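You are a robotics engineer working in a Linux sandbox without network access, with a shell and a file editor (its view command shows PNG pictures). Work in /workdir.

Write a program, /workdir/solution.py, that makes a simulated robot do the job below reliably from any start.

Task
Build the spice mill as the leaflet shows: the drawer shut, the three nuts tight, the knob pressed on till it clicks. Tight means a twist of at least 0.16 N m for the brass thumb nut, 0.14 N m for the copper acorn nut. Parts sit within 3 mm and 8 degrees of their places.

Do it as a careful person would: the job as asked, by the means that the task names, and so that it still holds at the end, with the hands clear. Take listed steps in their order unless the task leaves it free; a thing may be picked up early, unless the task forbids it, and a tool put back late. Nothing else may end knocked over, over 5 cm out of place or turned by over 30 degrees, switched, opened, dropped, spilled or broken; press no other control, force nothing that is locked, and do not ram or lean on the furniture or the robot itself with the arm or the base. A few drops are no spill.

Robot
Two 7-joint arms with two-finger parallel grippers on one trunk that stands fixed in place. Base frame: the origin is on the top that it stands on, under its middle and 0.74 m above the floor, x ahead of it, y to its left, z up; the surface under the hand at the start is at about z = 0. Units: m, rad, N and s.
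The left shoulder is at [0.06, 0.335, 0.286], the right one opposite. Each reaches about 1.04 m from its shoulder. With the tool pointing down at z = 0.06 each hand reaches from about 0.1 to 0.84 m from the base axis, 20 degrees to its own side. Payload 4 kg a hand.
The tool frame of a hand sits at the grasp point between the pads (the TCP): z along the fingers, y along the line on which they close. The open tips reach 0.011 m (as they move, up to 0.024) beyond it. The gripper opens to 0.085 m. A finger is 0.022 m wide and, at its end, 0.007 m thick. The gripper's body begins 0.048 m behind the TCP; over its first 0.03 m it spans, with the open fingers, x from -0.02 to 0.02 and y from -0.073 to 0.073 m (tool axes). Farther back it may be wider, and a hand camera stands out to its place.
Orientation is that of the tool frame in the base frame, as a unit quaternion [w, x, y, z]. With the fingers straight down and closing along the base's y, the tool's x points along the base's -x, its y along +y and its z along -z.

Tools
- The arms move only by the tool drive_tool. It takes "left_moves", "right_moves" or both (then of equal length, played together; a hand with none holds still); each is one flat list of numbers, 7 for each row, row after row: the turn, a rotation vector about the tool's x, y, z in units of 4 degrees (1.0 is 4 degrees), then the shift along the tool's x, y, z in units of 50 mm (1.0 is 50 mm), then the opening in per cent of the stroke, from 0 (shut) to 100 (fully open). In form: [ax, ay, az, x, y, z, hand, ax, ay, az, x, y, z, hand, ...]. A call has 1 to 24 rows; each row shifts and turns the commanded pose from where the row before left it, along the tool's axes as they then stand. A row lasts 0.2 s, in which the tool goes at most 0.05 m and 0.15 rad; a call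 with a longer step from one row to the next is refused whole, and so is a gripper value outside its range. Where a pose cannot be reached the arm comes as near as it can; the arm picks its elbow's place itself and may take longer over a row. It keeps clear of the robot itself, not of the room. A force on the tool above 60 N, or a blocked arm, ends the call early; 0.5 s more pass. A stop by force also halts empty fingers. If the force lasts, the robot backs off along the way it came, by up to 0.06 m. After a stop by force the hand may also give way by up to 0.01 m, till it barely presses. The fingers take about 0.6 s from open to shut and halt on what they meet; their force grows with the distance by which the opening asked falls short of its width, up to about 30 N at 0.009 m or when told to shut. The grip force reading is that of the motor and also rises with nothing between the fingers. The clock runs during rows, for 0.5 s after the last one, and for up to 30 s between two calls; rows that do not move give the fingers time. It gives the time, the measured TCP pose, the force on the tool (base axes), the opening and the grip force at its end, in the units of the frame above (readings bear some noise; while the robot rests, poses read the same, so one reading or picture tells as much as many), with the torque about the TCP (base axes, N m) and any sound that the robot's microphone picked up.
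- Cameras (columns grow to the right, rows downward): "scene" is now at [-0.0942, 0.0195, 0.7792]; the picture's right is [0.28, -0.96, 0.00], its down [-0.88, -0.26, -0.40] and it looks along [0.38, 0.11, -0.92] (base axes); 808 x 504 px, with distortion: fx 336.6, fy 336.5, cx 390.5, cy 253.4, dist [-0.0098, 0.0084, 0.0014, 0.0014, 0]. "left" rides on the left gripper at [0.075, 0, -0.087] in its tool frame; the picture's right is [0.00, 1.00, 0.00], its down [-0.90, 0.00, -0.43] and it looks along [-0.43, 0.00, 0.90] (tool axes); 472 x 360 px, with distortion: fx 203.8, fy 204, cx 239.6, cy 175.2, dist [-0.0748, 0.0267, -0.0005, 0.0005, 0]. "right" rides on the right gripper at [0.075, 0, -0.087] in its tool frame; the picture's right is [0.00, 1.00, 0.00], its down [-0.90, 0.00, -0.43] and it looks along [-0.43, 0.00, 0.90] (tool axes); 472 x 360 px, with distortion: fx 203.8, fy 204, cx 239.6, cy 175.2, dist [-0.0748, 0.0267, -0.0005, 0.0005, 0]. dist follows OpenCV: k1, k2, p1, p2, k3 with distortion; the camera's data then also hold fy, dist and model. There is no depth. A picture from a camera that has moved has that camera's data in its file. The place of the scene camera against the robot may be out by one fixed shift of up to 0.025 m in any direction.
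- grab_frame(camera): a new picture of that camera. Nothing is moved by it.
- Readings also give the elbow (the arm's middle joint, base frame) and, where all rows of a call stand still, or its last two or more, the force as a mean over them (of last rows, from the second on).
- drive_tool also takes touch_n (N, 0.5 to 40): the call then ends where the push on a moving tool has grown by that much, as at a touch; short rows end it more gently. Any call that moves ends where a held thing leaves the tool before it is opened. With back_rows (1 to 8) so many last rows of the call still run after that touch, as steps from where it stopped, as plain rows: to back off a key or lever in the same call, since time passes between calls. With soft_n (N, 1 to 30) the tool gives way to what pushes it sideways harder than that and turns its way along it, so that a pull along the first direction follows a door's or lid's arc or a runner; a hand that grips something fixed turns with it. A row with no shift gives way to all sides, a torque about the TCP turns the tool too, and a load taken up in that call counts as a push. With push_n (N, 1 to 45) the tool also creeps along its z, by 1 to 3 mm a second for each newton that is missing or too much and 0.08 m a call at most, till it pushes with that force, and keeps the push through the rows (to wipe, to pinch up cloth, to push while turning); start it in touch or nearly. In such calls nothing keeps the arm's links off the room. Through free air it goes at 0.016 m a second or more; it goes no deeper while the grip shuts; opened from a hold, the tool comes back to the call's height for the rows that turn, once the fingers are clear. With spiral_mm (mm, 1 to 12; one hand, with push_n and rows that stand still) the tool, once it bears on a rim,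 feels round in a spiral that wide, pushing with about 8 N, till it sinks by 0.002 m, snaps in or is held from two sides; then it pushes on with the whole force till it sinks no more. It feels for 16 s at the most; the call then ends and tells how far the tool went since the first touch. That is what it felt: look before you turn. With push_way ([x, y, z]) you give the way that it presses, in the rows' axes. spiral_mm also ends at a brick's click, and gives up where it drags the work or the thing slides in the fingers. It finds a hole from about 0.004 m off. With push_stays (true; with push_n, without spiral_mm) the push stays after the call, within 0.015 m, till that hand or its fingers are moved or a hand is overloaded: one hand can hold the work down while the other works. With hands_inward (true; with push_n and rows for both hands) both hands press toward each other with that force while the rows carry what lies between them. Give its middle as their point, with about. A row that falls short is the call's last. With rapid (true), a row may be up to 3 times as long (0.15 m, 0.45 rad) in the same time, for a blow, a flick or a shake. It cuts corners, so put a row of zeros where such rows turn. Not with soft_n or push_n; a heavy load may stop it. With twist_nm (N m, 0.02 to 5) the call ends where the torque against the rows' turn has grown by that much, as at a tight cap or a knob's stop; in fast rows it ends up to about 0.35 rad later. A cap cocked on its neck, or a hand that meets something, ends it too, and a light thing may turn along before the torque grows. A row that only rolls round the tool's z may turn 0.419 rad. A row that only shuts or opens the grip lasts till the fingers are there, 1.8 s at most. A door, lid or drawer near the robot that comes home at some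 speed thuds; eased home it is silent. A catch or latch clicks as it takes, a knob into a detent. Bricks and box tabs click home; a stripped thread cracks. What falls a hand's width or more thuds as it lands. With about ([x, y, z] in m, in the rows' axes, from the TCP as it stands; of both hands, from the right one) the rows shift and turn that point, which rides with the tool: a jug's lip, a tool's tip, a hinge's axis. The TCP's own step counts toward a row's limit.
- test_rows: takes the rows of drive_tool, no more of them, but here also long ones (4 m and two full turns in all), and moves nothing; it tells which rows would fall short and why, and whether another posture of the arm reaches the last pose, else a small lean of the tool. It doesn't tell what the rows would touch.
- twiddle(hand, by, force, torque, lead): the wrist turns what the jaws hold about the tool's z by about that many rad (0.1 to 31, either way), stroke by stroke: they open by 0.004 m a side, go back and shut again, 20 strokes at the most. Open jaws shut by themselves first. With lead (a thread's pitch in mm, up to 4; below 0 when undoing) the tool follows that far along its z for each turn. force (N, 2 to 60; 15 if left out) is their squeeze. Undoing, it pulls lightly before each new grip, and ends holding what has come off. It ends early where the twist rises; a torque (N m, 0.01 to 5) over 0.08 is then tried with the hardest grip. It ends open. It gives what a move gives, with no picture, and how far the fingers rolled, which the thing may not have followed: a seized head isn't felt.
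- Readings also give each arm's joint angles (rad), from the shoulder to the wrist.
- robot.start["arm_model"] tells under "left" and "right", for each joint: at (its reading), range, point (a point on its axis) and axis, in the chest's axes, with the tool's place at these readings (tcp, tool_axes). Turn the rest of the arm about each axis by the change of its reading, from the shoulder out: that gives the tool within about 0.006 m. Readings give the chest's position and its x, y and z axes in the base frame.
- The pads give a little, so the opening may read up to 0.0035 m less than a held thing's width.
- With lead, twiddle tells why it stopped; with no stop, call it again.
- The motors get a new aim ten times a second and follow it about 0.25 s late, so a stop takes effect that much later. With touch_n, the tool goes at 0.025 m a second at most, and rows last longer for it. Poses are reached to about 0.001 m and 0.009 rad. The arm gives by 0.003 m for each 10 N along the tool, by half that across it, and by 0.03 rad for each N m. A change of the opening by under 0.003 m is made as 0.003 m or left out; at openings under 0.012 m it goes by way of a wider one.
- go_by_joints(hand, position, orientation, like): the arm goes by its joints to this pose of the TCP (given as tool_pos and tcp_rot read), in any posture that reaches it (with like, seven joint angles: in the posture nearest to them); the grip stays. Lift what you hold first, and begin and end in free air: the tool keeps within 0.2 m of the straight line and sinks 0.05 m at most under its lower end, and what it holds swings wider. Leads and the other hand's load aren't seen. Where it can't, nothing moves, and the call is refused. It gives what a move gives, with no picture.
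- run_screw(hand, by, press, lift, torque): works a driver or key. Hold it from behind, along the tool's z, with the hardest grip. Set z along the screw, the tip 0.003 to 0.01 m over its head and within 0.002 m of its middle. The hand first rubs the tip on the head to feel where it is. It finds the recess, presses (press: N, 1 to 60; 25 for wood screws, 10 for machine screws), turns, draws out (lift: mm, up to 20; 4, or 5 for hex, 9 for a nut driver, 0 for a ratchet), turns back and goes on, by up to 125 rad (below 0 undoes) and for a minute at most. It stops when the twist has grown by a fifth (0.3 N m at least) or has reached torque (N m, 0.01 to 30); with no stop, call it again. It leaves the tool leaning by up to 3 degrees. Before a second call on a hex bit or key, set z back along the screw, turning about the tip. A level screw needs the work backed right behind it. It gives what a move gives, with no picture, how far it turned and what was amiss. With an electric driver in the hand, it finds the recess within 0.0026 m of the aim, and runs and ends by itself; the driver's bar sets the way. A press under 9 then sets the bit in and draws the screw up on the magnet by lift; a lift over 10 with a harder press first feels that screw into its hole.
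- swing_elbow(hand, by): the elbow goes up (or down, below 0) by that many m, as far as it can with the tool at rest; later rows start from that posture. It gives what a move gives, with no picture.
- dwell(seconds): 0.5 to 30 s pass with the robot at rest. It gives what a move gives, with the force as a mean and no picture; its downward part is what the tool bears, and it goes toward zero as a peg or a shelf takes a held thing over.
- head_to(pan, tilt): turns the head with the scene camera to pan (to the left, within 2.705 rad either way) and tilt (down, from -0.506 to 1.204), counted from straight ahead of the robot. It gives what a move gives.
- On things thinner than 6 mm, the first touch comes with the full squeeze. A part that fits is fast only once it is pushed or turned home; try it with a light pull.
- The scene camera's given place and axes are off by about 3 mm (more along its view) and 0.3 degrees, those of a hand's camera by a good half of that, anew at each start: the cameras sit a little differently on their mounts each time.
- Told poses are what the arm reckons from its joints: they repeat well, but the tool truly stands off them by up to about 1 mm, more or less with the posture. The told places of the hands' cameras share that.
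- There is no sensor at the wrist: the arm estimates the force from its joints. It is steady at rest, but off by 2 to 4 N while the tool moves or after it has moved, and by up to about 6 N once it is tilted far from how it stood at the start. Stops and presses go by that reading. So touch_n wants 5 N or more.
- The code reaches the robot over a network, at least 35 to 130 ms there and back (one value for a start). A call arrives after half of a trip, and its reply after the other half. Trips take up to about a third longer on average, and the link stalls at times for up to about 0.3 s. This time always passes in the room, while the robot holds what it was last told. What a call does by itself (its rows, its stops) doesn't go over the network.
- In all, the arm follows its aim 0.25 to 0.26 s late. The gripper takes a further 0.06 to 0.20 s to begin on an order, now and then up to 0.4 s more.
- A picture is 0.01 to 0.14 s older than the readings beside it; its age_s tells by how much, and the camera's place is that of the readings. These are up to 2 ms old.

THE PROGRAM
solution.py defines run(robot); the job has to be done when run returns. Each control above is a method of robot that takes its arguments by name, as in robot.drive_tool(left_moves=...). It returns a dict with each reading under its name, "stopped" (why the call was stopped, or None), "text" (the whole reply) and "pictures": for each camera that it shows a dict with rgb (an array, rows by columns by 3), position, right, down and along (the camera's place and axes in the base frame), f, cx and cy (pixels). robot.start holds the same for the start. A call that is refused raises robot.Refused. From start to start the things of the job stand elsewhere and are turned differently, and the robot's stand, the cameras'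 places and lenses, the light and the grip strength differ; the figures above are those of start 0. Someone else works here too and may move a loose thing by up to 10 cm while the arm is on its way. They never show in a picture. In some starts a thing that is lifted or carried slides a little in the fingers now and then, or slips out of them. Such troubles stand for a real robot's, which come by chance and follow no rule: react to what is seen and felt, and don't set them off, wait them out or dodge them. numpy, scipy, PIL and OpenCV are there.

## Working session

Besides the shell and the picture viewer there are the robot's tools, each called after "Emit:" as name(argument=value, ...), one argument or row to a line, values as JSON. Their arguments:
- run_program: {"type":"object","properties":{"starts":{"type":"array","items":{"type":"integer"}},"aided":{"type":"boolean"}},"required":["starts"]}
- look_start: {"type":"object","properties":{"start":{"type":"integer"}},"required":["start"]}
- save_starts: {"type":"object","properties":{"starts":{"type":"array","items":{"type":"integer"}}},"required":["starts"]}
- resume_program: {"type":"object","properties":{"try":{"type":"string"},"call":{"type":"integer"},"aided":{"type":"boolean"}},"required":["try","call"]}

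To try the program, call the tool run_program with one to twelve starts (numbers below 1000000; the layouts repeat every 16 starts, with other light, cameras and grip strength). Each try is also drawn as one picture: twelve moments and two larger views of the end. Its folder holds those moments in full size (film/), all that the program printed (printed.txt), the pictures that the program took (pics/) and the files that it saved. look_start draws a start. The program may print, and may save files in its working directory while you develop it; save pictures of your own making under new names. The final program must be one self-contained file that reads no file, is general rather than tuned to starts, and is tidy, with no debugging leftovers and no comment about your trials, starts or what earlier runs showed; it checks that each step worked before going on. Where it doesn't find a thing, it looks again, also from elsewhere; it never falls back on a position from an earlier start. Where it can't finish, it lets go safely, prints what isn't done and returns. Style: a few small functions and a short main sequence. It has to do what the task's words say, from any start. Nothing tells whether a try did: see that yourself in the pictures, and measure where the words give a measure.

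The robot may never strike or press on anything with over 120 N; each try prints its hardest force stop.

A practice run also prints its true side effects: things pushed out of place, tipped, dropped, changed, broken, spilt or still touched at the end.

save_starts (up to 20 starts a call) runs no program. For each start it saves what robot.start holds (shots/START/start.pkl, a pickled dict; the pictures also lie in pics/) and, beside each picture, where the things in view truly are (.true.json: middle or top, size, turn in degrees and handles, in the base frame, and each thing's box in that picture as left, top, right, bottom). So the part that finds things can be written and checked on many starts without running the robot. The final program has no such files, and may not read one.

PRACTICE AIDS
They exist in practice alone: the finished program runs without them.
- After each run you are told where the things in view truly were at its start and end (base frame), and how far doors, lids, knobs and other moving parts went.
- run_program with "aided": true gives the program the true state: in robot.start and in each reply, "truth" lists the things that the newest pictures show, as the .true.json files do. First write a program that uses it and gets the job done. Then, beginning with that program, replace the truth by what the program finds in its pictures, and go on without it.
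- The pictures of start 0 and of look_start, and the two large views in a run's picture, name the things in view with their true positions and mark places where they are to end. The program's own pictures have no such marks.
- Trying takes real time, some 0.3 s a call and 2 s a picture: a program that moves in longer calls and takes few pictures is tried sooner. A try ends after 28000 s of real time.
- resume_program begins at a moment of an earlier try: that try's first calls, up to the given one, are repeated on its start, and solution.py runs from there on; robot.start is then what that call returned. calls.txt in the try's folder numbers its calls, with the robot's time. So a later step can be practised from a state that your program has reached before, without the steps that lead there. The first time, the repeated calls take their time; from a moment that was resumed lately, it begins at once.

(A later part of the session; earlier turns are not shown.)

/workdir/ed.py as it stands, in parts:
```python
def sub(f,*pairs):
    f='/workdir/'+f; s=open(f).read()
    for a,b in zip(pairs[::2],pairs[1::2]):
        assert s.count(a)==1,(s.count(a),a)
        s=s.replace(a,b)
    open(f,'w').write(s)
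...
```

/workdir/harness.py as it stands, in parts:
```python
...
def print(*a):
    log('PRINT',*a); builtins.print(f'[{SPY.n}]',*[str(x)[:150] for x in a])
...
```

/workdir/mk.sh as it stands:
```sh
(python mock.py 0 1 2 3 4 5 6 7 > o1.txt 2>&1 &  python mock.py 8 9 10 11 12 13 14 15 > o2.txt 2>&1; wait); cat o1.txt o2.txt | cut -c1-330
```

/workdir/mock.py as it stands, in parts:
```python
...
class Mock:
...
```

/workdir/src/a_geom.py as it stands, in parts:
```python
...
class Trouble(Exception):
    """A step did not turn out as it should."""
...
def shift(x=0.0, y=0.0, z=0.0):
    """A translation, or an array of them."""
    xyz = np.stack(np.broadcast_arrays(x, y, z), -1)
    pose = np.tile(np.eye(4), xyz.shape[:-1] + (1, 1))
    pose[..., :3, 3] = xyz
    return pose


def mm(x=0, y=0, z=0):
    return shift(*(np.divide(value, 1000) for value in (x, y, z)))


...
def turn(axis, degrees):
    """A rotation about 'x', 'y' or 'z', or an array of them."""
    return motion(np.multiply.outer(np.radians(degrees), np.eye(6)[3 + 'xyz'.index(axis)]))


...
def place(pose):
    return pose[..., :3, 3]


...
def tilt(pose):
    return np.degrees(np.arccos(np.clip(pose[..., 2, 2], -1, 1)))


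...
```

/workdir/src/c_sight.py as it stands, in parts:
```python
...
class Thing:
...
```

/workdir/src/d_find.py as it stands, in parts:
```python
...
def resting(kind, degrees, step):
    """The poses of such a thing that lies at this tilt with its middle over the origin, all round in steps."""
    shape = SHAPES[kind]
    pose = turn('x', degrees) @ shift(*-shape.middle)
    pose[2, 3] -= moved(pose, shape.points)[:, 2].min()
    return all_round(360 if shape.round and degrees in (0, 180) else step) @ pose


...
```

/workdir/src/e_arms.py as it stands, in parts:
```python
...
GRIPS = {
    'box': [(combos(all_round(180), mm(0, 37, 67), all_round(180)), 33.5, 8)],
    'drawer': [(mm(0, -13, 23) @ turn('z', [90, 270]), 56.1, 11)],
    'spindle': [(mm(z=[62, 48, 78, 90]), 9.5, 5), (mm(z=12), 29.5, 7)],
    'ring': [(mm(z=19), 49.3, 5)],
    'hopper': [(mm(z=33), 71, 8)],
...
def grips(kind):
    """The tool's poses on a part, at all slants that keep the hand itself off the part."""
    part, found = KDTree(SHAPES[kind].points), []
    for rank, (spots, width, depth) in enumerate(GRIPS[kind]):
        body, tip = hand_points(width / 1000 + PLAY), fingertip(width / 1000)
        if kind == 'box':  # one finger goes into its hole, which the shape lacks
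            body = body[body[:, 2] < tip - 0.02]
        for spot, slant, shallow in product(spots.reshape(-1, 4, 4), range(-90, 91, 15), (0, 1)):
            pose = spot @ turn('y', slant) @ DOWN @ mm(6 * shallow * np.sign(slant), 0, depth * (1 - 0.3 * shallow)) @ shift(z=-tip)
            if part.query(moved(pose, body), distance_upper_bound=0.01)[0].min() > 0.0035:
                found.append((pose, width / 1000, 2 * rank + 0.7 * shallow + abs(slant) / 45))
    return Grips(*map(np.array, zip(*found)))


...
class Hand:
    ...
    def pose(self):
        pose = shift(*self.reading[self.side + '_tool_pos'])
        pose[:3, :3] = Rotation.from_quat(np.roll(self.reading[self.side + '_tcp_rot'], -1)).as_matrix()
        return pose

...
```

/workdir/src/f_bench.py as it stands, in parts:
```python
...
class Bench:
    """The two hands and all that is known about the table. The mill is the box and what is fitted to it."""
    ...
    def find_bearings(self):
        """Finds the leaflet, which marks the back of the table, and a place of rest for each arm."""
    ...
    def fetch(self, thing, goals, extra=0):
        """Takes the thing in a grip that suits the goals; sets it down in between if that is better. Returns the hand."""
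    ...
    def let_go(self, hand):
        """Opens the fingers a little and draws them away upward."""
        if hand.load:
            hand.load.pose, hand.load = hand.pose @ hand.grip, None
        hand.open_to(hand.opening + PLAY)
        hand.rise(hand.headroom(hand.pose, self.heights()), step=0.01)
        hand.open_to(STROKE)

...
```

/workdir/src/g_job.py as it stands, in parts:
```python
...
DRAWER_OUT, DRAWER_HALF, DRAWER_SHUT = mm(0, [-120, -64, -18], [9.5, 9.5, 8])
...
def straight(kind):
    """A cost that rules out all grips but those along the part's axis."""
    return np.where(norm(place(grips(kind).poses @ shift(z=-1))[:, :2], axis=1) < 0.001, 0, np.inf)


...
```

```bash
cd /workdir && cat src/g_job.py harness.py
```

```text
# ---------------------------------------------------------------- the steps

DRAWER_OUT, DRAWER_HALF, DRAWER_SHUT = mm(0, [-120, -64, -18], [9.5, 9.5, 8])
KNOB = mm(72, 0, 9)
THREAD, FORK = 0.006, 0.027
TWIST = {'thumb nut': 0.28, 'acorn nut': 0.25}


def straight(kind):
    """A cost that rules out all grips but those along the part's axis."""
    return np.where(norm(place(grips(kind).poses @ shift(z=-1))[:, :2], axis=1) < 0.001, 0, np.inf)


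def find_front(bench, box):
    """Looks at both long sides of the box, for the one with the bright label over the dark opening."""
    sides, contrasts = box.pose @ all_round(180), [0.25, 0.25]
    for i, side in enumerate(sides):
        for view in bench.look_at(place(side @ mm(0, -50, 45)), 0.25, turn('z', heading(side) + 90) @ OBLIQUE):
            label, opening = (view.pixels(place(side @ mm(np.arange(-20, 21), -50, z))) for z in (50, 35))
            contrasts[i] = np.median(sample(view.colour[..., 0], label) - sample(view.colour[..., 0], opening))
    box.pose = sides[np.argmax(contrasts)]


def choose_site(bench, box):
    """A pose for the box that both hands reach and where the drawer can go in; and the parts in the way there."""
    sites = np.r_[[box.pose], combos(shift(*np.mgrid[0.3:0.53:0.02, -0.12:0.13:0.02]), all_round(15))]
    shifted = np.arange(len(sites)) > 0
    cost = 3 * shifted + (norm((place(sites) - (0.41, 0, 0)) / (0.13, 0.11, 1), axis=1)) ** 4 + (heading(inv(box.pose) @ sites) / 150) ** 2
    cost += 99 * ((place(inv(bench.area) @ sites @ DRAWER_OUT)[:, 1] < -0.55) | (place(sites @ DRAWER_OUT)[:, 0] < 0.25))
    in_way = {}
    for thing in bench.things:
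        if thing is not box:
            points = thing.points[thing.points[:, 2] < 0.1]
            x, y, _ = np.moveaxis(moved(np.float32(inv(sites)), np.float32(points[::len(points) // 600 + 1])), -1, 0)
            lane = ((abs(x) < 0.06) & (abs(y + 0.125) < 0.068)).any(1) & (thing.kind != 'drawer')
            gap = np.maximum(abs(x) - 0.066, abs(y) - 0.057).min(1)
            effort = min(bench.effort(thing), 99) if thing.kind in GRIPS else 99
            leaning = thing.kind == 'spindle' and gap[0] < 0.003
            in_way[thing] = lane | shifted & (leaning | (gap < (0.045 if thing.kind in GRIPS else 0.015)))
            cost += in_way[thing] * (3 + effort / 2) + ~shifted * (gap < 0.06) * effort / 2
    best = cost.argmin()
    return sites[best], [thing for thing in in_way if in_way[thing][best] and thing.kind in GRIPS]


def stand_box(bench):
    box = bench.the('box')
    find_front(bench, box)
    site, in_way = choose_site(bench, box)
    bench.reserved = [Thing('box', site), Thing('drawer', site @ DRAWER_OUT)]
    for thing in sorted(in_way, key=lambda thing: thing.kind != 'spindle'):
        bench.make_room(thing)
        bench.put_aside(thing)
    if not np.allclose(site, box.pose):
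        bench.put_down(bench.fetch(box, [site]), site)
    bench.add_to_mill(box)


def offer(bench, hand, seat, base='box'):
    """Sets the load on its seat, feeling round for it if it stands on a rim."""
    twin, view = bench.carry(hand, bench.the(base).pose @ seat)
    bench.see_mill(view)
    if base == 'crank':
        see_crank(bench, view)
    goal = bench.the(base).pose @ seat @ twin
    if bench.lower(hand, goal) > 0.004:
        hand.press(8, spiral_mm=4)
        hand.rise(min(goal[2, 3] - (hand.pose @ hand.grip)[2, 3] - 0.002, 0), **GENTLY)
    if (hand.pose @ hand.grip)[2, 3] - goal[2, 3] > 0.005:
        raise Trouble(f'the {hand.load.kind} did not go on')


def check_seated(bench, hand, thing, seat, base='box'):
    """Lets go, and counts the thing to the mill if a picture from here or from aside shows it on its seat."""
    bench.let_go(hand)
    for side in (None, 60, -60):
        for view in [hand.look()] if side is None else bench.look_at(thing.middle, 0.2, turn('z', side) @ OBLIQUE):
            bench.see_mill(view)
            thing.pose = bench.the(base).pose @ seat
            rocking = 0.1 * (thing.kind == 'crank')
            if fit(Thing(thing.kind, thing.pose), [view], (0.001, 0.001, 0.004, rocking, rocking, rocking), others=bench.mill) > 0.15:
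                return bench.add_to_mill(thing)
    raise Trouble(f'the {thing.kind} is not on its seat')


def take(bench, kind, goals, extra=0):
    thing = bench.the(kind)
    if thing not in bench.loose:
        raise Trouble(f'no loose {kind} is to be seen')
    return thing, bench.fetch(thing, np.reshape(goals, (-1, 4, 4)), extra)


def put_on(bench, kind, seat):
    thing, hand = take(bench, kind, bench.the('box').pose @ seat)
    offer(bench, hand, seat)
    check_seated(bench, hand, thing, seat)


def reach_for(bench, thing, poises, opening, extra=0):
    """Chooses a hand and one of these tool poses in the frame of a fitted thing."""
    cost = bench.costs(thing.pose @ poises, opening, bench.heights(*(bench.mill if opening else []))) + extra
    cost += [[hand.parked] for hand in bench.hands]
    if np.isinf(cost.min()):
        raise Trouble(f'no hand can get at the {thing.kind}')
    hand = bench.hands[cost.argmin() // len(poises)]
    bench.use(hand)
    return hand, poises[cost.argmin() % len(poises)]


def hover(bench, hand, thing, poise):
    """Goes with open fingers to above a pose in the thing's frame, and looks where the mill now is."""
    hand.asked = STROKE
    hand.travel(shift(z=0.06) @ thing.pose @ poise, bench.heights())
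    view = hand.look()
    bench.see_mill(view)
    return view


def insert_drawer(bench):
    box = bench.the('box')
    drawer, hand = take(bench, 'drawer', box.pose @ [DRAWER_OUT, DRAWER_HALF])
    bench.see_mill(bench.carry(hand, box.pose @ DRAWER_OUT)[1])
    hand.drive(box.pose @ DRAWER_OUT @ inv(hand.grip), **GENTLY)
    hand.settle(box.pose @ DRAWER_OUT @ inv(hand.grip))
    if hand.drive(box.pose @ DRAWER_HALF @ inv(hand.grip), **GENTLY):
        hand.drive(box.pose @ DRAWER_OUT @ inv(hand.grip), step=0.005)
        raise Trouble('the drawer did not go in')
    bench.let_go(hand)
    shut_drawer(bench)
    bench.add_to_mill(drawer)
    bench.reserved = []


def shut_drawer(bench):
    """Pushes on the drawer's knob with shut fingers till a picture shows it shut."""
    box, drawer = bench.the('box'), bench.the('drawer')
    poises = combos(mm(0, -82, 10), turn('x', [0, 20, 40]), turn('z', [90, 270]), DOWN, shift(z=-fingertip(0)))
    hand, poise = reach_for(bench, drawer, poises, 0)
    fingers = moved(poise, hand_points(0))
    slack = drawer.shape.ends[0, 1] - fingers[abs(fingers[:, 2] - 0.02) < 0.005, 1].max()
    hover(bench, hand, drawer, poise)
    for further in (0.002, 0.004, 0.006):
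        hand.open_to(0)
        hand.drive(drawer.pose @ poise, **GENTLY)
        drawer.pose = box.pose @ DRAWER_SHUT
        hand.drive(drawer.pose @ shift(y=slack + further) @ poise, step=0.003, touch_n=12)
        hand.drive(drawer.pose @ poise, shift(z=0.06) @ drawer.pose @ poise, step=0.015)
        view = hover(bench, hand, drawer, poise)
        drawer.pose = box.pose @ DRAWER_SHUT
        rating = fit(drawer, [view], (0, 0.008, 0, 0, 0, 0), frame=drawer.pose, others=bench.things)
        if rating > 0.12 and (inv(box.pose @ DRAWER_SHUT) @ drawer.pose)[1, 3] > -0.0015:
            return
    raise Trouble('the drawer does not shut')


def helping(bench, tools, axis, opening):
    """What these poses cost each hand, which must keep clear of the other one as that turns about the upright axis."""
    points, wrists = moved(tools, hand_points(opening)[::3]) - axis, place(tools) - WRIST * tools[:, :3, 2] - axis
    room = norm(points[..., :2], axis=-1) - np.interp(points[..., 2], [-0.01, 0, 0.04, 0.08, 0.09], [0, 0.035, 0.055, 0.085, 0.12])
    clear = [(room.min(1) > 0) & (hand.sign * wrists[:, 1] > 0.06) for hand in bench.hands]
    return np.where(clear, bench.costs(tools, opening, bench.heights(*(bench.mill if opening else []))), np.inf)


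def corners(box):
    """The tool's poses that have the shut fingers just over a corner of the box."""
    spots = mm([50, 50, -50, -50], [40, -40, 40, -40], 90)
    return combos(box, spots, all_round(15), turn('y', [25, 40, 55]), DOWN, all_round(90), shift(z=-fingertip(0)))


def forks(cranks):
    """The tool's poses that have the end of such a crank between the open fingers."""
    return combos(cranks, mm(66), turn('y', 70), DOWN, all_round(180), shift(z=-fingertip(FORK)))


def braces(bench, kind, seat):
    """The ways to hold the box down or, for the acorn nut, the crank still: their costs for each hand, the poses, the opening."""
    box, opening = bench.the('box'), FORK * (kind == 'acorn nut')
    tools = forks(bench.the('crank').pose) if opening else corners(box.pose)
    return helping(bench, tools, place(box.pose @ seat), opening), tools, opening


@contextmanager
def braced(bench, helper, kind, seat):
    """Has the helping hand hold against the twist of a nut."""
    cost, tools, opening = braces(bench, kind, seat)
    if np.isinf(cost[helper.index].min()):
        raise Trouble(f'the {helper.side} hand cannot hold the mill')
    tool = tools[cost[helper.index].argmin()]
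    outside = shift(*-0.06 * unit(tool[:2, 2])) @ tool
    helper.fold(READY)
    helper.asked = opening
    helper.travel(outside, bench.heights())
    helper.drive(tool, step=0.005, touch_n=10)
    if not opening:
        helper.rise(-0.02, **GENTLY)
        helper.press(14, rows=6, push_stays=True)
    try:
        yield
    finally:
        helper.drive(tool, outside, step=0.01)
        bench.park(helper)


def start_nut(bench, kind, seat):
    """Sets a nut on its thread and gives it a first turn."""
    extra = straight(kind) + braces(bench, kind, seat)[0].min(1)[::-1, None] / 2
    nut, hand = take(bench, kind, bench.the('box').pose @ seat, extra)
    offer(bench, hand, shift(z=THREAD) @ seat)
    nut.pose, hand.load = hand.pose @ hand.grip, None
    with braced(bench, bench.other(hand), kind, seat) if kind == 'acorn nut' else nullcontext():
        hand.twiddle(7, TWIST[kind])
    check_seated(bench, hand, nut, shift(z=THREAD - 0.001) @ seat)
    nut.pose = bench.the('box').pose @ seat


def round_nut(nut):
    """The tool's poses for turning a fitted nut, and the opening that passes over it."""
    width = grips(nut.kind).widths[0]
    return combos(mm(z=3.5), all_round(15), DOWN, shift(z=-fingertip(width))), width + PLAY


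def tighten(bench, kind, seat):
    """Turns the nut that was fitted last down its thread. A twist that comes before the thread's end is tried again."""
    nut, turned, stops = bench.mill[-1], 0, 0
    poises, opening = round_nut(nut)
    hand, poise = reach_for(bench, nut, poises, opening, braces(bench, kind, seat)[0].min(1)[::-1, None] / 2)
    hover(bench, hand, nut, poise)
    hand.open_to(opening)
    hand.drive(shift(z=0.004) @ nut.pose @ poise, **GENTLY)
    with braced(bench, bench.other(hand), kind, seat):
        for _ in range(6):
            hand.settle(nut.pose @ poise)
            stopped = hand.twiddle(31, TWIST[kind])
            turned += hand.reading['fingers rolled']
            stops = stops + 1 if 'rose to the torque' in str(stopped) else 0
            if stops > (turned < 26):
                return
    raise Trouble(f'the {kind} did not come tight')


def see_crank(bench, view):
    """Corrects the crank's turn by a picture, and returns it in degrees from the box's long side."""
    crank = bench.the('crank')
    for leeway in (0.25, 0.05):
        fit(crank, [view], (0, 0, 0, 0, 0, leeway), frame=crank.pose, others=bench.things)
    return heading(inv(bench.the('box').pose) @ crank.pose)


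def fit_crank(bench):
    """Turns the crank on the spindle till it drops on the square, and leaves it where a hand can hold it."""
    box, seats = bench.the('box'), mm(z=142.5) @ all_round(5)
    cost = helping(bench, forks(box.pose @ seats), place(box.pose @ mm(z=152)), FORK).reshape(2, len(seats), -1).min(2)
    cost -= [[5 * norm(bench.the('acorn nut').middle - helper.shoulder)] for helper in bench.hands]
    seat = seats[(cost + np.roll(cost, 2, 1) + np.roll(cost, -2, 1)).argmin() % len(seats)]
    crank, hand = take(bench, 'crank', box.pose @ seat @ turn('z', [-50, 50]), straight('crank'))
    offer(bench, hand, mm(z=8.5) @ seat @ turn('z', -50))
    for _ in range(2):
        hand.drive(hand.pose @ hand.grip @ turn('z', 50) @ inv(hand.grip), swing=0.04, push_n=4)
        if (hand.pose @ hand.grip)[2, 3] < 0.146:
            break
    else:
        raise Trouble('the crank did not drop on the square')
    hand.drive(hand.pose @ hand.grip @ turn('z', heading(inv(hand.pose @ hand.grip) @ box.pose @ seat)) @ inv(hand.grip), swing=0.06)
    check_seated(bench, hand, crank, seat)
    see_crank(bench, hand.look())


def turn_crank(bench):
    """Turns the crank by its nut till it points along the box, as in the leaflet."""
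    nut, crank = bench.the('acorn nut'), bench.the('crank')
    poises, opening = round_nut(nut)
    hand, poise = reach_for(bench, nut, poises, opening)
    for _ in range(6):
        off = np.clip(see_crank(bench, hover(bench, hand, nut, poise)), -100, 100)
        if abs(off) < 3:
            return
        first, last = nut.pose @ turn('z', [off / 2, -off / 2]) @ poise
        hand.asked = opening
        hand.drive(shift(z=0.03) @ first)
        hand.drive(first, **GENTLY)
        hand.open_to(0)
        hand.drive(last, swing=0.08)
        crank.pose = crank.pose @ turn('z', -off)
        bench.let_go(hand)
    raise Trouble('the crank does not turn')


def put_on_knob(bench):
    knob, hand = take(bench, 'knob', bench.the('crank').pose @ KNOB, straight('knob'))
    offer(bench, hand, mm(z=4) @ KNOB, 'crank')
    check_seated(bench, hand, knob, mm(z=2) @ KNOB, 'crank')


def press_knob(bench):
    """Presses on the knob with shut fingers, harder and harder, till it clicks."""
    knob = bench.the('knob')
    if not any(hand.clicked for hand in bench.hands):
        hand, poise = reach_for(bench, knob, combos(mm(z=42), all_round(15), DOWN, shift(z=-fingertip(0))), 0)
        hover(bench, hand, knob, poise)
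        hand.open_to(0)
        hand.drive(knob.pose @ mm(z=-12) @ poise, **GENTLY)
        for force in (14, 22, 30, 38, 45):
            if not hand.clicked:
                hand.press(force, rows=8)
        hand.rise(0.05, step=0.01)
        if not hand.clicked:
            raise Trouble('the knob does not click')


STEPS = [
    ('table found', Bench.find_bearings),
    ('parts found', Bench.survey),
    ('box stood ready', stand_box),
    ('drawer in and shut', insert_drawer),
    ('spindle in', put_on, 'spindle', mm(z=46)),
    ('burr ring in', put_on, 'ring', mm(z=60)),
    ('hopper on', put_on, 'hopper', mm(z=75)),
    ('first pillar on', put_on, 'pillar', mm(50, 0, 72)),
    ('second pillar on', put_on, 'pillar', mm(-50, 0, 72)),
    ('bridge on', put_on, 'bridge', mm(z=113)),
    ('first thumb nut on', start_nut, 'thumb nut', mm(50, 0, 121)),
    ('first thumb nut tight', tighten, 'thumb nut', mm(50, 0, 121)),
    ('second thumb nut on', start_nut, 'thumb nut', mm(-50, 0, 121)),
    ('second thumb nut tight', tighten, 'thumb nut', mm(-50, 0, 121)),
    ('crank on', fit_crank),
    ('acorn nut on', start_nut, 'acorn nut', mm(z=152)),
    ('acorn nut tight', tighten, 'acorn nut', mm(z=152)),
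    ('crank along the box', turn_crank),
    ('knob on', put_on_knob),
    ('knob clicked home', press_knob),
    ('crank still along the box', turn_crank),
    ('drawer still shut', shut_drawer),
]


def free_hands(bench):
    """Draws both hands clear and lays down what they hold."""
    for hand in sorted(bench.hands, key=lambda hand: tilt(hand.pose)):
        if hand.load:
            heights = bench.heights(hand.load)
            hand.rise(hand.headroom(hand.pose, heights), step=0.005)
            ways = twins(hand.load.kind) @ inv(hand.grip)
            spot = min(bench.free_spots(hand.load), key=lambda spot: bench.costs(spot @ ways, hand.width + PLAY, heights)[hand.index].min())
            bench.put_down(hand, spot)
        elif not hand.parked:
            bench.let_go(hand)
        bench.park(hand)


def attempt(bench, name, step, *arguments):
    """Does a step; after a mishap it looks over the table again and has another go."""
    for again in range(6):
        try:
            if again:
                free_hands(bench)
                bench.survey()
            step(bench, *arguments)
            return True
        except (Trouble, bench.robot.Refused) as trouble:
            print(f'{name}: {trouble}')
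    return False


def run(robot):
    bench = Bench(robot)
    for done, step in enumerate(STEPS):
        if not attempt(bench, *step):
            print('Not done:', ', '.join(name for name, *_ in STEPS[done:]))
            break
    with suppress(Trouble, robot.Refused):
        free_hands(bench)


import pickle, time, builtins, traceback, sys
np.set_printoptions(precision=4, suppress=True, linewidth=170)
NAMES={'wooden mill box':'box','small wooden drawer':'drawer','steel burr spindle':'spindle','iron burr ring':'ring','brass hopper':'hopper','brass bridge bar':'bridge','copper pillar':'pillar','steel crank':'crank','brass thumb nut':'thumb nut','copper acorn nut':'acorn nut','black crank knob':'knob','wooden parts board':'board','leaflet':'leaflet'}
SPY=None
def log(*a):
    with open('log.txt','a') as f: builtins.print(f'[{SPY.n} {SPY.last["time"]:.0f}s p{len(SPY.pics)-1}]',*a,file=f)
def print(*a):
    log('PRINT',*a); builtins.print(f'[{SPY.n}]',*[str(x)[:150] for x in a])
class Spy:
    def __init__(s,robot):
        s.r=robot; s.start=robot.start; s.Refused=robot.Refused; s.last=robot.start; s.pics=[]; s.n=0; s.drift=0; s.bench=None; s.marks={}
    def __getattr__(s,name):
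        def f(**k):
            s.n+=1
            r=getattr(s.r,name)(**k)
            if name=='grab_frame':
                p=dict(r['pictures'][k['camera']]); p.update(cam=k['camera'],n=s.n,truth=r.get('truth'),read={a:b for a,b in s.last.items() if a not in('pictures','text','truth','arm_model')},
                    why=[x.name for x in traceback.extract_stack()][-6:-2],things=[(t.kind,t.pose.copy(),t in s.bench.mill) for t in s.bench.things],
                    loads={h.side:(h.load.kind,h.grip.copy()) for h in s.bench.hands if h.load})
                s.pics.append(p)
            elif name!='test_rows':
                s.last=r; h=k.get('hand') or ('left' if 'left_moves' in k else 'right')
                if r['stopped'] or name=='twiddle' or 'push_n' in k: log('  ',name,h,{a:b for a,b in k.items() if a in('push_n','spiral_mm','touch_n')},r[h+'_tool_pos'],r[h+'_ft_force'],r[h+'_opening'],str(r['stopped'])[:100],r.get('fingers rolled',''),r.get(f'the {h} tool went since the first touch',''))
                for l in r['text'].split('\n'):
                    if 'heard' in l: log('  ',l)
                q=r[h+'_joint angles']
                if abs(q[2])>max(0.8,s.drift+0.2) and s.n>6: s.drift=abs(q[2]); log('   drift',h,q)
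            return r
        return f
def versus(t):
    T=[x for x in (SPY.pics[-1]['truth'] or []) if NAMES.get(x['name'])==t.kind] if SPY.pics else []
    if not T: return ''
    x=min(T,key=lambda x:norm(t.middle-x['centre']))
    return f"err {(1000*(t.middle-x['centre'])).round(1)}"+('' if t.shape.round else f" yaw {(heading(t.pose)-x['yaw']+90)%360-90:.1f}")+(f" tilt {tilt(t.pose):.1f}/{x['tilt']}" if x['tilt'] or tilt(t.pose)>1 else '')
_align=align
def align(things,views,*a,**k):
    c,r=_align(things,views,*a,**k); who=[x.name for x in traceback.extract_stack()[-4:-1] if x.name!='fit'][-1]
    if who not in('rate','camera_mount','find_leaflet','<listcomp>','<lambda>') and not(who=='see_mill' and a[0][2]==0):
        t=Thing(things[0].kind,c@things[0].pose)
        log('  ',who,t.kind,f'{r:.2f} moved',(1000*(t.middle-things[0].middle)).round(1),f'{np.degrees(norm(rotvec(c))):.1f}',versus(t))
    return c,r
def wrap(cls,name,show):
    f=getattr(cls,name)
    def g(self,*a,**k):
        r=f(self,*a,**k); log(' ',name,*show(self,r,*a)); return r
    setattr(cls,name,g)
wrap(Bench,'pick',lambda b,h,t,c,tools:(t.kind,h.side,f'cost {c.min():.1f} tilt {180-tilt(h.pose):.0f} w {h.opening}',place(h.pose)))
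wrap(Bench,'lower',lambda b,r,h,g:(f'left {1000*r:.1f} tilt {180-tilt(h.pose):.0f}',))
wrap(Bench,'put_down',lambda b,r,h,s:(place(s),))
wrap(Bench,'survey',lambda b,r:(len(b.loose)+len(b.mill),))
wrap(Bench,'inspect',lambda b,r,t:(t.kind,f'tilt {tilt(t.pose):.0f}',versus(t)))
_init=Bench.__init__
def init(self,robot): _init(self,robot); SPY.bench=self
Bench.__init__=init
_attempt=attempt
LIMIT=int(globals().get('LIMIT',0))
def attempt(bench,name,*a):
    log('STEP',name); SPY.marks[name]=(SPY.n,[(t.kind,t.pose.tolist(),g) for g in('fixed','loose','mill','reserved') for t in getattr(bench,g)],[(h.parked,h.home,h.asked) for h in bench.hands])
    return _attempt(bench,name,*a)
_run=run
def run(robot):
    global SPY
    SPY=Spy(robot)
    try: _run(SPY)
    except Exception: log(traceback.format_exc()); print('CRASH',traceback.format_exc()[-140:])
    finally:
        log('END cpu',time.process_time())
        pickle.dump(dict(start=SPY.start,pics=SPY.pics,marks=SPY.marks,mounts={h.side:h.mount for h in SPY.bench.hands}),open('log.pkl','wb'))
```

```bash
cd /workdir && cat mock.py && cat ed.py why.sh && cat dv.py | head -60 && cat sp.py
```

```text
import dv
from dv import *
import traceback
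class Mock:
    class Refused(Exception): pass
    def __init__(s,n):
        s.start=pickle.load(open(f'shots/{n}/start.pkl','rb')); s.T={h:rpose(s.start,h) for h in('left','right')}; s.w={'left':.0853,'right':.0853}; s.width=0; s.t=0
        T={}
        for m in(n,n+16):
          for c in('scene','left','right'):
            for t in json.load(open(f'shots/{m}/pics/000_{c}.true.json'))['things']:
                if not any(k[0]==t['name'] and norm(np.subtract(k[1],t['centre']))<.02 for k in T): T[t['name'],tuple(t['centre'])]=t
        s.things=[tthing(t) for t in T.values()]
        for r in SURVEYS:
            if int(r[9:])==n: s.things=[Thing(*a) for a in pickle.load(open(f'runs/{r}/T.pkl','rb'))]
        for t in s.things:
            if t.shape.round: t.pose=rolled_level(t.pose)
    def rep(s,stopped=None):
        d=dict(stopped=stopped,text='heard: snap' if getattr(s,'pn',0)==22 else '',time=s.t)
        for h,T in s.T.items(): d[h+'_tool_pos']=place(T); d[h+'_tcp_rot']=np.roll(Rotation.from_matrix(T[:3,:3]).as_quat(),1); d[h+'_opening']=s.w[h]; d[h+'_ft_force']=[0,0,0]
        return d
    def drive_tool(s,**k):
        s.pn=k.get('push_n')
        for h in s.T:
            for r in np.reshape(k.get(h+'_moves',[]),(-1,7)):
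                s.T[h]=s.T[h]@motion(np.r_[r[3:6]*.05,np.radians(r[:3]*4)]); s.t+=.2
                if r[6]>0: s.w[h]=r[6]*.000853
                elif s.w[h]>s.width+.005: s.w[h]=s.width
                if k.get('push_n')==4: s.T[h][2,3]-=.0004
        s.t+=.6; return s.rep()
    def go_by_joints(s,hand,position,orientation,like):
        s.T[hand]=rpose({'a_tool_pos':position,'a_tcp_rot':orientation},'a'); s.t+=6; return s.rep()
    def twiddle(s,hand,**k): s.T[hand][2,3]-=.006; s.w[hand]=.03; s.t+=150; return {**s.rep('rose to the torque'),'fingers rolled':30}
dv.align=lambda *a,**k:(SAME,.4)
Hand.look=lambda s:None
dv.find_leaflet=lambda v:[t for t in R.things if t.kind=='leaflet'][0]
def survey(b,*a):
    if not b.loose and not b.mill: b.loose=[t for t in R.things if t.kind!='leaflet']
Bench.survey=survey; dv.STEPS[1]=('s',survey); dv.find_front=lambda *a:0; Hand.clicked=0
_pick=Bench.pick
def pick(b,t,c,tools):
    R.width=grips(t.kind).widths[c.argmin()%c.shape[1]]; h=_pick(b,t,c,tools); print(f"{t.kind[:4]}:{h.side[0]}{c.min():.0f}"+(f"/{180-tilt(h.pose):.0f}°" if tilt(h.pose)<179 else ''),end=' ',flush=True); return h
Bench.pick=pick
_lg=Bench.let_go
def lg(b,h,*a): R.width=0; return _lg(b,h,*a)
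Bench.let_go=lg
_holds=Bench.holds; LAST=[]
def holds(b,k,p,h):
    r=_holds(b,k,p,h); LAST.append((k,p,r[0])); return r
Bench.holds=holds
def attempt(b,name,step,*a):
    try: LAST.clear(); step(b,*a); return True
    except Trouble as e:
        print('!!',name,e); k=LAST[-1][0]; L=[l for l in LAST if l[0]==k]; G=grips(k).poses; sl=np.round(np.degrees(np.arctan2(-G[:,0,2],-G[:,2,2]))).astype(int)
        for l in L[:3]: print('    ',place(l[1]).round(3),round(float(tilt(l[1]))),[sorted(set(sl[np.isfinite(c)].tolist())) for c in l[2]])
        raise SystemError
dv.attempt=attempt
for n in map(int,sys.argv[1:]):
    R=Mock(n); t0=time.time(); print(n,len(R.things),end=': ')
    try: run(R)
    except SystemError: pass
    except Exception: print(traceback.format_exc()[-500:]); break
    print(f'sim {R.t:.0f} cpu {time.time()-t0:.0f}',flush=True)
def sub(f,*pairs):
    f='/workdir/'+f; s=open(f).read()
    for a,b in zip(pairs[::2],pairs[1::2]):
        assert s.count(a)==1,(s.count(a),a)
        s=s.replace(a,b)
    open(f,'w').write(s)
def between(f,a,b,new):
    """replace from the start of a up to (not including) b"""
    f='/workdir/'+f; s=open(f).read(); assert s.count(a)==1,(s.count(a),a)
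    i=s.index(a); j=s.index(b,i+1) if b else len(s)
    open(f,'w').write(s[:i]+new+s[j:])
#!/bin/sh
# why.sh run pattern lines
for f in $(ls -v /workdir/runs/$1*/log.txt); do grep -B${3:-3} "PRINT.*$2" $f | sed "s/^/$(echo $f | sed 's/.*start\([0-9]*\).*/\1/') /; s/  */ /g; s/stopped in row//; s/the force on the tool changed.*/touch/" | cut -c1-175; done
import os; os.environ["OPENBLAS_NUM_THREADS"]="1"; os.environ["OMP_NUM_THREADS"]="1"; import cv2; cv2.setNumThreads(1)
import sys,glob,pickle,time,json
for f in sorted(glob.glob('/workdir/src/[a-y]*.py')): exec(compile(open(f).read(),f,'exec'))
from vw import gam,bgr,grid,up
np.set_printoptions(precision=4,suppress=True,linewidth=170)
NAMES={'wooden mill box':'box','small wooden drawer':'drawer','steel burr spindle':'spindle','iron burr ring':'ring','brass hopper':'hopper','brass bridge bar':'bridge','copper pillar':'pillar','steel crank':'crank','brass thumb nut':'thumb nut','copper acorn nut':'acorn nut','black crank knob':'knob','wooden parts board':'board','leaflet':'leaflet'}
def tthing(t,sg=1):
    k=NAMES[t['name']]
    if k=='leaflet': return Thing(k,shift(*t['centre'][:2])@turn('z',t['yaw'])@shift(y=-.0965))
    return Thing(k,shift(*t['centre'])@turn('z',t['yaw'])@turn('x',sg*t['tilt'])@shift(*-SHAPES[k].middle))
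def draw(p,v,things,others=(),f=4,size=None,col=(0,255,0),centre=None):
    E=[expected_edges(t,v,others) for t in things]; pt=np.concatenate([e[0] for e in E]); w=np.concatenate([e[2] for e in E])
    px=v.pixels(pt); c=v.pixels(things[0].middle if centre is None else centre)
    if size is None:
        r=max(14,1.25*max(abs((px-c).real).max(),abs((px-c).imag).max())) if len(px) else 50; size=380; f=size/2/r
    M=np.float32([[f,0,size/2-f*c.real],[0,f,size/2-f*c.imag]])
    im=cv2.warpAffine(gam(bgr(p),0.75),M,(size,size),flags=cv2.INTER_CUBIC)
    for q in (px-c)*f+size/2*(1+1j): cv2.circle(im,(int(q.real*8),int(q.imag*8)),6,col,-1,cv2.LINE_AA,3)
    return im
def label(im,s): cv2.putText(im,s,(4,16),0,0.5,(0,255,255),1,cv2.LINE_AA); return im

def rpose(d,h):
    q=list(d[h+'_tcp_rot']); T=shift(*d[h+'_tool_pos']); T[:3,:3]=Rotation.from_quat(q[1:]+q[:1]).as_matrix(); return T
def shot(s):
    d=pickle.load(open(f'shots/{s}/start.pkl','rb')); P=[d['pictures'][c] for c in('scene','left','right')]; V=[View(P[0])]
    for h,p in zip(('left','right'),P[1:]):
        v=View(p); v.pose=rpose(d,h)@camera_mount(p); V.append(v)
        blank(v,.0853,rpose(d,h))
    T={}
    for c in('scene','left','right'):
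        for t in json.load(open(f'shots/{s}/pics/000_{c}.true.json'))['things']: T[t['name'],tuple(t['centre'])]=t
    return d,P,V,list(T.values())

def load(run):
    """log of a run: pictures with calibrated .view and truth Things"""
    d=pickle.load(open(f'runs/{run}/log.pkl','rb')); M=d.get('mounts') or {h:camera_mount(d['start']['pictures'][h]) for h in('left','right')}
    for p in d['pics']:
        v=p['view']=View(p); h=p['cam']
        if h!='scene':
            T=p['tool']=rpose(p['read'],h); v.pose=T@M[h]; blank(v,p['read'][h+'_opening'],T)
    return d
def truths(pics):
    T={}
    for p in pics:
        for t in p['truth'] or []:
            if t['name'] in NAMES and not any(k[0]==t['name'] and norm(np.subtract(k[1],t['centre']))<.004 for k in T): T[t['name'],tuple(t['centre'])]=t
    return [tthing(t) for t in T.values()]
SURVEYS=sorted([r[5:] for r in glob.glob('runs/02[34]_start*')],key=lambda r:int(r[9:]))

def blank(v,w,T): v.free &= v.clear_of(np.concatenate([moved(T, quads(grid)) for grid in hand_solids(w)[:4]]))
"""sp.py run:pic[:kind] ... -> v/sp.png ; draws believed things (green) ; kind crops round it"""
from dv import *
from functools import lru_cache
L=lru_cache(3)(load); ims=[]
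for a in sys.argv[2:]:
    r,i,*k=a.split(':'); d=L(f'{sys.argv[1]}_start{r}'); p=d['pics'][int(i)]; v=p['view']
    if k:
        T=[t for t in map(tthing,[x for x in p['truth'] or [] if NAMES.get(x['name'],'').startswith(k[0])])] or [Thing(a,b) for a,b,c in p['things'] if a.startswith(k[0])]
        t=min(T,key=lambda t:norm(t.middle-place(p['tool']))); c=v.pixels(t.middle); f=190/max(30,1.6*t.shape.radius/norm(t.middle-place(v.pose))*204)
        im=cv2.warpAffine(gam(bgr(p),0.7),np.float32([[f,0,190-f*c.real],[0,f,190-f*c.imag]]),(380,380),flags=cv2.INTER_CUBIC)
        if len(k)>1:
            for q in (v.pixels(expected_edges(t,v,())[0])-c)*f+190*(1+1j): cv2.circle(im,(int(q.real*8),int(q.imag*8)),6,(0,255,0),-1,cv2.LINE_AA,3)
    else: im=cv2.resize(gam(bgr(p),0.7),(498,380))
    ims.append(label(im,a))
rows=[[]]
for im in ims:
    if sum(x.shape[1] for x in rows[-1])+im.shape[1]>1520: rows.append([])
    rows[-1].append(im)
rows=[np.hstack(r) for r in rows]; W=max(r.shape[1] for r in rows)
cv2.imwrite('v/sp.png',np.vstack([np.pad(r,((0,0),(0,W-r.shape[1]),(0,0))) for r in rows]))
```

```bash
cd /workdir && python - <<'E'
from ed import *
sub('src/g_job.py','[-120, -64, -18]','[-120, -68, -18]',
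"""    cost += 99 * ((place(inv(bench.area) @ sites @ DRAWER_OUT)[:, 1] < -0.55) | (place(sites @ DRAWER_OUT)[:, 0] < 0.25))
""","""    aside, ahead, _ = place(inv(bench.area) @ sites @ DRAWER_OUT).T
    cost += 99 * ((ahead < -0.55) | (place(sites @ DRAWER_OUT)[:, 0] < 0.25)) + 5 * ((ahead > -0.11) & (abs(aside) < 0.28))
""")
E
time sh mk.sh
```

```text
0 15: box:l0 draw:r7/15° draw:r1 spin:l14/16° ring:l7/30° hopp:l4/15° pill:r3/15° pill:l3 brid:r3/15° thum:r8/15° thum:l2 thum:r2 cran:l1 acor:r8 acor:l3 knob:r0 sim 1976 cpu 13
1 15: hopp:l0 box:l0 draw:r1 spin:l6/25° ring:l7/30° hopp:l3 pill:r3 pill:l3 brid:r3/15° thum:r2 thum:l2 cran:r8 cran:r0 acor:r12/30° acor:r3 knob:l0 sim 1843 cpu 12
2 15: box:r0 draw:l2 spin:r18/8° spin:r7/37° ring:r7/30° hopp:l4/15° pill:r3 pill:r3/15° brid:r3/15° thum:r2 thum:l2 cran:l1 acor:r3 knob:l0 sim 1792 cpu 12
3 15: spin:l4/16° ring:r0 brid:r0 box:r0 draw:r1 spin:r8/37° ring:l7/30° hopp:r3 pill:l3 pill:l3 brid:r3 thum:l2 thum:l2 cran:r1 acor:r3 knob:l7/15° knob:l0 sim 1909 cpu 13
4 15: spin:l5/36° acor:l0 box:l0 draw:r1 spin:l9/7° ring:r7/30° hopp:l3 pill:l5/15° pill:r5/15° brid:r3/15° thum:l2 thum:r2 cran:r1 acor:l10/15° acor:r3 knob:l0 sim 1891 cpu 13
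5 15: box:r0 draw:l2 spin:r18/8° spin:l8/37° ring:l7/30° hopp:r3 pill:r3 pill:r3 brid:l3/15° thum:l2 thum:r2 cran:l1 acor:l8 acor:r3 knob:r0 sim 1792 cpu 12
6 15: spin:l2/2° brid:r0 box:l0 draw:l1 spin:l9/22° ring:r7/30° hopp:l3 pill:r3/15° pill:l3 brid:r3 thum:r3 thum:r2 cran:l1 acor:r3 knob:l0 sim 1873 cpu 11
7 15: spin:l4/8° brid:r0 cran:l0 box:r0 draw:l1 spin:l7/22° ring:l7/30° hopp:l4 pill:l3 pill:l3 brid:r3 thum:l3 thum:r2 cran:l1 acor:r3 knob:l0 sim 1905 cpu 12
8 15: box:r0 draw:l7/15° draw:l1 spin:l8/37° ring:l7/30° hopp:l3 pill:l5/15° pill:r5/15° brid:r3/15° thum:l2 thum:r3 cran:r1 acor:l3 knob:r7/15° knob:r0 sim 1823 cpu 13
9 15: thum:r0 box:r0 draw:l1 spin:r16/15° spin:r7/37° ring:r7/30° hopp:r3 pill:r3 pill:r3 brid:r3/15° thum:r3 thum:r2 cran:r1 acor:l8 acor:r3 knob:r0 sim 1742 cpu 13
10 15: hopp:r0 draw:l2 spin:l7/52° ring:l7/30° hopp:r3 pill:l3 pill:r3 brid:r3/15° thum:l2 thum:r8/15° thum:r2 cran:r1 acor:r3 knob:l0 sim 1801 cpu 11
11 15: draw:r1 spin:r7/35° ring:r5/30° hopp:r2/15° pill:r3 pill:r3 brid:l3/15° thum:l13/45° thum:r2 thum:r8/15° thum:l2 cran:r1 acor:l3 knob:r1 sim 1742 cpu 12
12 15: spin:l3/6° thum:r0 box:l0 draw:r8/15° draw:r1 spin:r7/37° ring:l7/30° hopp:l3 pill:l5/15° pill:l5/15° brid:l3/15° thum:r2 thum:r3 cran:r0 acor:l8 acor:r3 knob:l0 sim 1918 cpu 14
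13 15: pill:l0 box:r0 draw:r3 spin:l7/30° ring:l7/30° hopp:l3 pill:l3 pill:r3 brid:l3/15° thum:r2 thum:l2 cran:r2 acor:l8 acor:r3 knob:l0 sim 1851 cpu 12
14 15: spin:r5/30° box:r0 draw:l2 spin:r7/52° ring:l7/30° hopp:r3 pill:r3 pill:l3 brid:l4/15° thum:r2 thum:l2 cran:r1 acor:r9/15° acor:r3 knob:r7/15° knob:r0 sim 1869 cpu 13
15 15: cran:l0 box:r0 draw:l2 spin:l12/7° ring:l7/30° hopp:l5/15° pill:r5/15° pill:l3 brid:r3/15° thum:r2 thum:l2 cran:l1 acor:l3 knob:l7/15° knob:r0 sim 1799 cpu 11
real	1m39.552s
user	3m10.069s
sys	0m4.967s
```

```bash
cd /workdir && python - <<'E'
from ed import *
sub('src/g_job.py',"""            if stops > (turned < 26):
                return
    raise Trouble(f'the {kind} did not come tight')
""","""            if stops > (turned < 26):
                break
        else:
            raise Trouble(f'the {kind} did not come tight')
    bench.let_go(hand)
""")
s=open('mock.py').read()
s=s[:s.index('for n in map(int')]
s+='''
_pd=Bench.put_down
def pd(b,h,s): _pd(b,h,s); print(f'->{tilt(s):.0f}',end=' ')
Bench.put_down=pd
rng=np.random.default_rng(int(sys.argv[1]))
SE={'thumb nut':mm(50,0,127),'acorn nut':mm(z=158),'pillar':mm(50,0,72),'knob':mm(72,0,155),'ring':mm(z=60),'hopper':mm(z=75)}
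for kind,deg in [('thumb nut',62),('thumb nut',180),('thumb nut',90),('acorn nut',106),('acorn nut',90),('pillar',90),('knob',73),('knob',180),('ring',180),('ring',80),('hopper',180),('hopper',77)]:
  print(kind,deg,end=': ')
  for k in range(3):
    R=Mock(5); b=Bench(R); b.find_bearings(); b.mill=[Thing('box',shift(.42,0)@turn('z',rng.uniform(0,360)))]
    while 1:
        xy=rng.uniform((.25,-.3),(.55,.3))
        if norm(xy-(.42,0))>.13 and (inv(b.area)@shift(*xy))[1,3]<-.06: break
    t=Thing(kind,shift(*xy)@turn('z',rng.uniform(0,360))@resting(kind,deg,360)[0]); b.loose=[t]
    try: b.fetch(t,[b.mill[0].pose@SE[kind]],straight(kind) if 'n' in kind and kind!='ring' else 0)
    except Trouble as e: print('!!',e,xy.round(2),end='')
    print(' | ',end='')
  print()
'''
open('m3.py','w').write(s)
E
(python m3.py 0 > o1.txt 2>&1 & python m3.py 1 > o2.txt 2>&1; wait); cat o1.txt o2.txt | cut -c1-330
```

```text
thumb nut 62: thum:r9/32° ->20 thum:r0  | thum:l8/32° ->20 thum:l0  | thum:r9/17° ->20 thum:r0  | 
thumb nut 180: !! the thumb nut cannot be gripped where it lies [ 0.38 -0.28] | !! the thumb nut cannot be gripped where it lies [0.37 0.3 ] | !! the thumb nut cannot be gripped where it lies [ 0.37 -0.22] | 
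thumb nut 90: !! the thumb nut cannot be gripped where it lies [0.52 0.26] | !! the thumb nut cannot be gripped where it lies [0.5  0.17] | thum:r11/45° ->20 thum:r0  | 
acorn nut 106: acor:r16/31° ->20 acor:r0  | acor:l12/46° ->20 acor:r0  | acor:l13/46° ->20 acor:r0  | 
acorn nut 90: acor:l18/15° ->20 acor:r0  | acor:r10/30° ->20 acor:r0  | acor:r10/30° ->20 acor:l0  | 
pillar 90: pill:l10  | pill:l10  | pill:r9  | 
knob 73: knob:l10/13° ->10 knob:r0  | knob:r9/43° ->10 knob:r0  | knob:l9/43° ->10 knob:l0  | 
knob 180: !! the knob cannot be gripped where it lies [0.42 0.19] | !! the knob cannot be gripped where it lies [0.37 0.19] | !! the knob cannot be gripped where it lies [0.43 0.21] | 
ring 180: !! the ring cannot be gripped where it lies [ 0.36 -0.25] | !! the ring cannot be gripped where it lies [0.46 0.27] | !! the ring cannot be gripped where it lies [ 0.27 -0.07] | 
ring 80: ring:l11/37° ->10 ring:r1  | ring:r11/37° ->10 ring:r1  | ring:l11/5°  | 
hopper 180: !! the hopper cannot be gripped where it lies [0.45 0.13] | !! the hopper cannot be gripped where it lies [ 0.42 -0.18] | !! the hopper cannot be gripped where it lies [0.28 0.29] | 
hopper 77: hopp:l5/48°  | hopp:r6/41°  | hopp:l4/47°  | 
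thumb nut 62: thum:l8/32° ->20 thum:l0  | thum:r8/32° ->20 thum:r0  | thum:l9/17° ->20 thum:r0  | 
thumb nut 180: !! the thumb nut cannot be gripped where it lies [0.33 0.15] | !! the thumb nut cannot be gripped where it lies [ 0.33 -0.2 ] | !! the thumb nut cannot be gripped where it lies [0.28 0.07] | 
thumb nut 90: thum:l12/30° ->20 thum:r0  | thum:l12/45° ->20 thum:r0  | thum:r11/30° ->20 thum:r0  | 
acorn nut 106: acor:r13/46° ->20 acor:r0  | acor:l16/16° ->20 acor:r0  | !! the acorn nut cannot be gripped where it lies [0.44 0.18] | 
acorn nut 90: acor:l11/45° ->20 acor:r0  | acor:l11/45° ->20 acor:r0  | acor:r10/30° ->20 acor:r0  | 
pillar 90: pill:r9  | pill:l10  | pill:l10  | 
knob 73: knob:r9/28° ->10 knob:r0  | knob:l9/43° ->10 knob:l0  | knob:l9/28° ->10 knob:r0  | 
knob 180: !! the knob cannot be gripped where it lies [ 0.29 -0.07] | !! the knob cannot be gripped where it lies [ 0.36 -0.23] | !! the knob cannot be gripped where it lies [ 0.34 -0.11] | 
ring 180: !! the ring cannot be gripped where it lies [0.48 0.17] | !! the ring cannot be gripped where it lies [ 0.4  -0.25] | !! the ring cannot be gripped where it lies [0.29 0.  ] | 
ring 80: ring:l6/50°  | ring:l11/37° ->10 ring:r1  | ring:r7/51°  | 
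hopper 180: !! the hopper cannot be gripped where it lies [0.34 0.15] | !! the hopper cannot be gripped where it lies [0.34 0.3 ] | !! the hopper cannot be gripped where it lies [0.43 0.18] | 
hopper 77: hopp:r5/32°  | hopp:r5/47°  | hopp:l5/47°  | 
```

```bash
cd /workdir && python - <<'E'
from ed import *
sub('src/e_arms.py',"""        for spot, slant, shallow in product(spots.reshape(-1, 4, 4), range(-90, 91, 15), (0, 1)):
""","""        for spot, slant, shallow in product(spots.reshape(-1, 4, 4), range(-150, 151, 15), (0, 1, 1.3)):
""","2 * rank + 0.7 * shallow + abs(slant) / 45","2 * rank + 0.7 * shallow ** 8 + abs(slant) / 45")
E
(python m3.py 0 > o1.txt 2>&1 & python m3.py 1 > o2.txt 2>&1; wait); cat o1.txt o2.txt | cut -c1-330 | grep -e '!!' -e 180; python -c "
from dv import *
print({k:len(grips(k).poses) for k in GRIPS})"
```

```text
thumb nut 180: !! the thumb nut cannot be gripped where it lies [ 0.38 -0.28] | !! the thumb nut cannot be gripped where it lies [0.37 0.3 ] | !! the thumb nut cannot be gripped where it lies [ 0.37 -0.22] | 
thumb nut 90: !! the thumb nut cannot be gripped where it lies [0.52 0.26] | thum:l22/15° ->20 thum:r0  | thum:r11/45° ->20 thum:r0  | 
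knob 180: !! the knob cannot be gripped where it lies [0.42 0.19] | !! the knob cannot be gripped where it lies [0.37 0.19] | !! the knob cannot be gripped where it lies [0.43 0.21] | 
ring 180: !! the ring cannot be gripped where it lies [ 0.36 -0.25] | !! the ring cannot be gripped where it lies [0.46 0.27] | !! the ring cannot be gripped where it lies [ 0.27 -0.07] | 
hopper 180: !! the hopper cannot be gripped where it lies [0.45 0.13] | !! the hopper cannot be gripped where it lies [ 0.42 -0.18] | !! the hopper cannot be gripped where it lies [0.28 0.29] | 
thumb nut 180: !! the thumb nut cannot be gripped where it lies [0.33 0.15] | !! the thumb nut cannot be gripped where it lies [ 0.33 -0.2 ] | !! the thumb nut cannot be gripped where it lies [0.28 0.07] | 
acorn nut 106: acor:r13/46° ->20 acor:r0  | acor:l16/16° ->20 acor:r0  | !! the acorn nut cannot be gripped where it lies [0.44 0.18] | 
knob 180: !! the knob cannot be gripped where it lies [ 0.29 -0.07] | !! the knob cannot be gripped where it lies [ 0.36 -0.23] | !! the knob cannot be gripped where it lies [ 0.34 -0.11] | 
ring 180: !! the ring cannot be gripped where it lies [0.48 0.17] | !! the ring cannot be gripped where it lies [ 0.4  -0.25] | !! the ring cannot be gripped where it lies [0.29 0.  ] | 
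hopper 180: !! the hopper cannot be gripped where it lies [0.34 0.15] | !! the hopper cannot be gripped where it lies [0.34 0.3 ] | !! the hopper cannot be gripped where it lies [0.43 0.18] | 
{'box': 36, 'drawer': 36, 'spindle': 293, 'ring': 63, 'hopper': 63, 'pillar': 63, 'bridge': 63, 'thumb nut': 63, 'crank': 232, 'acorn nut': 63, 'knob': 63}
```

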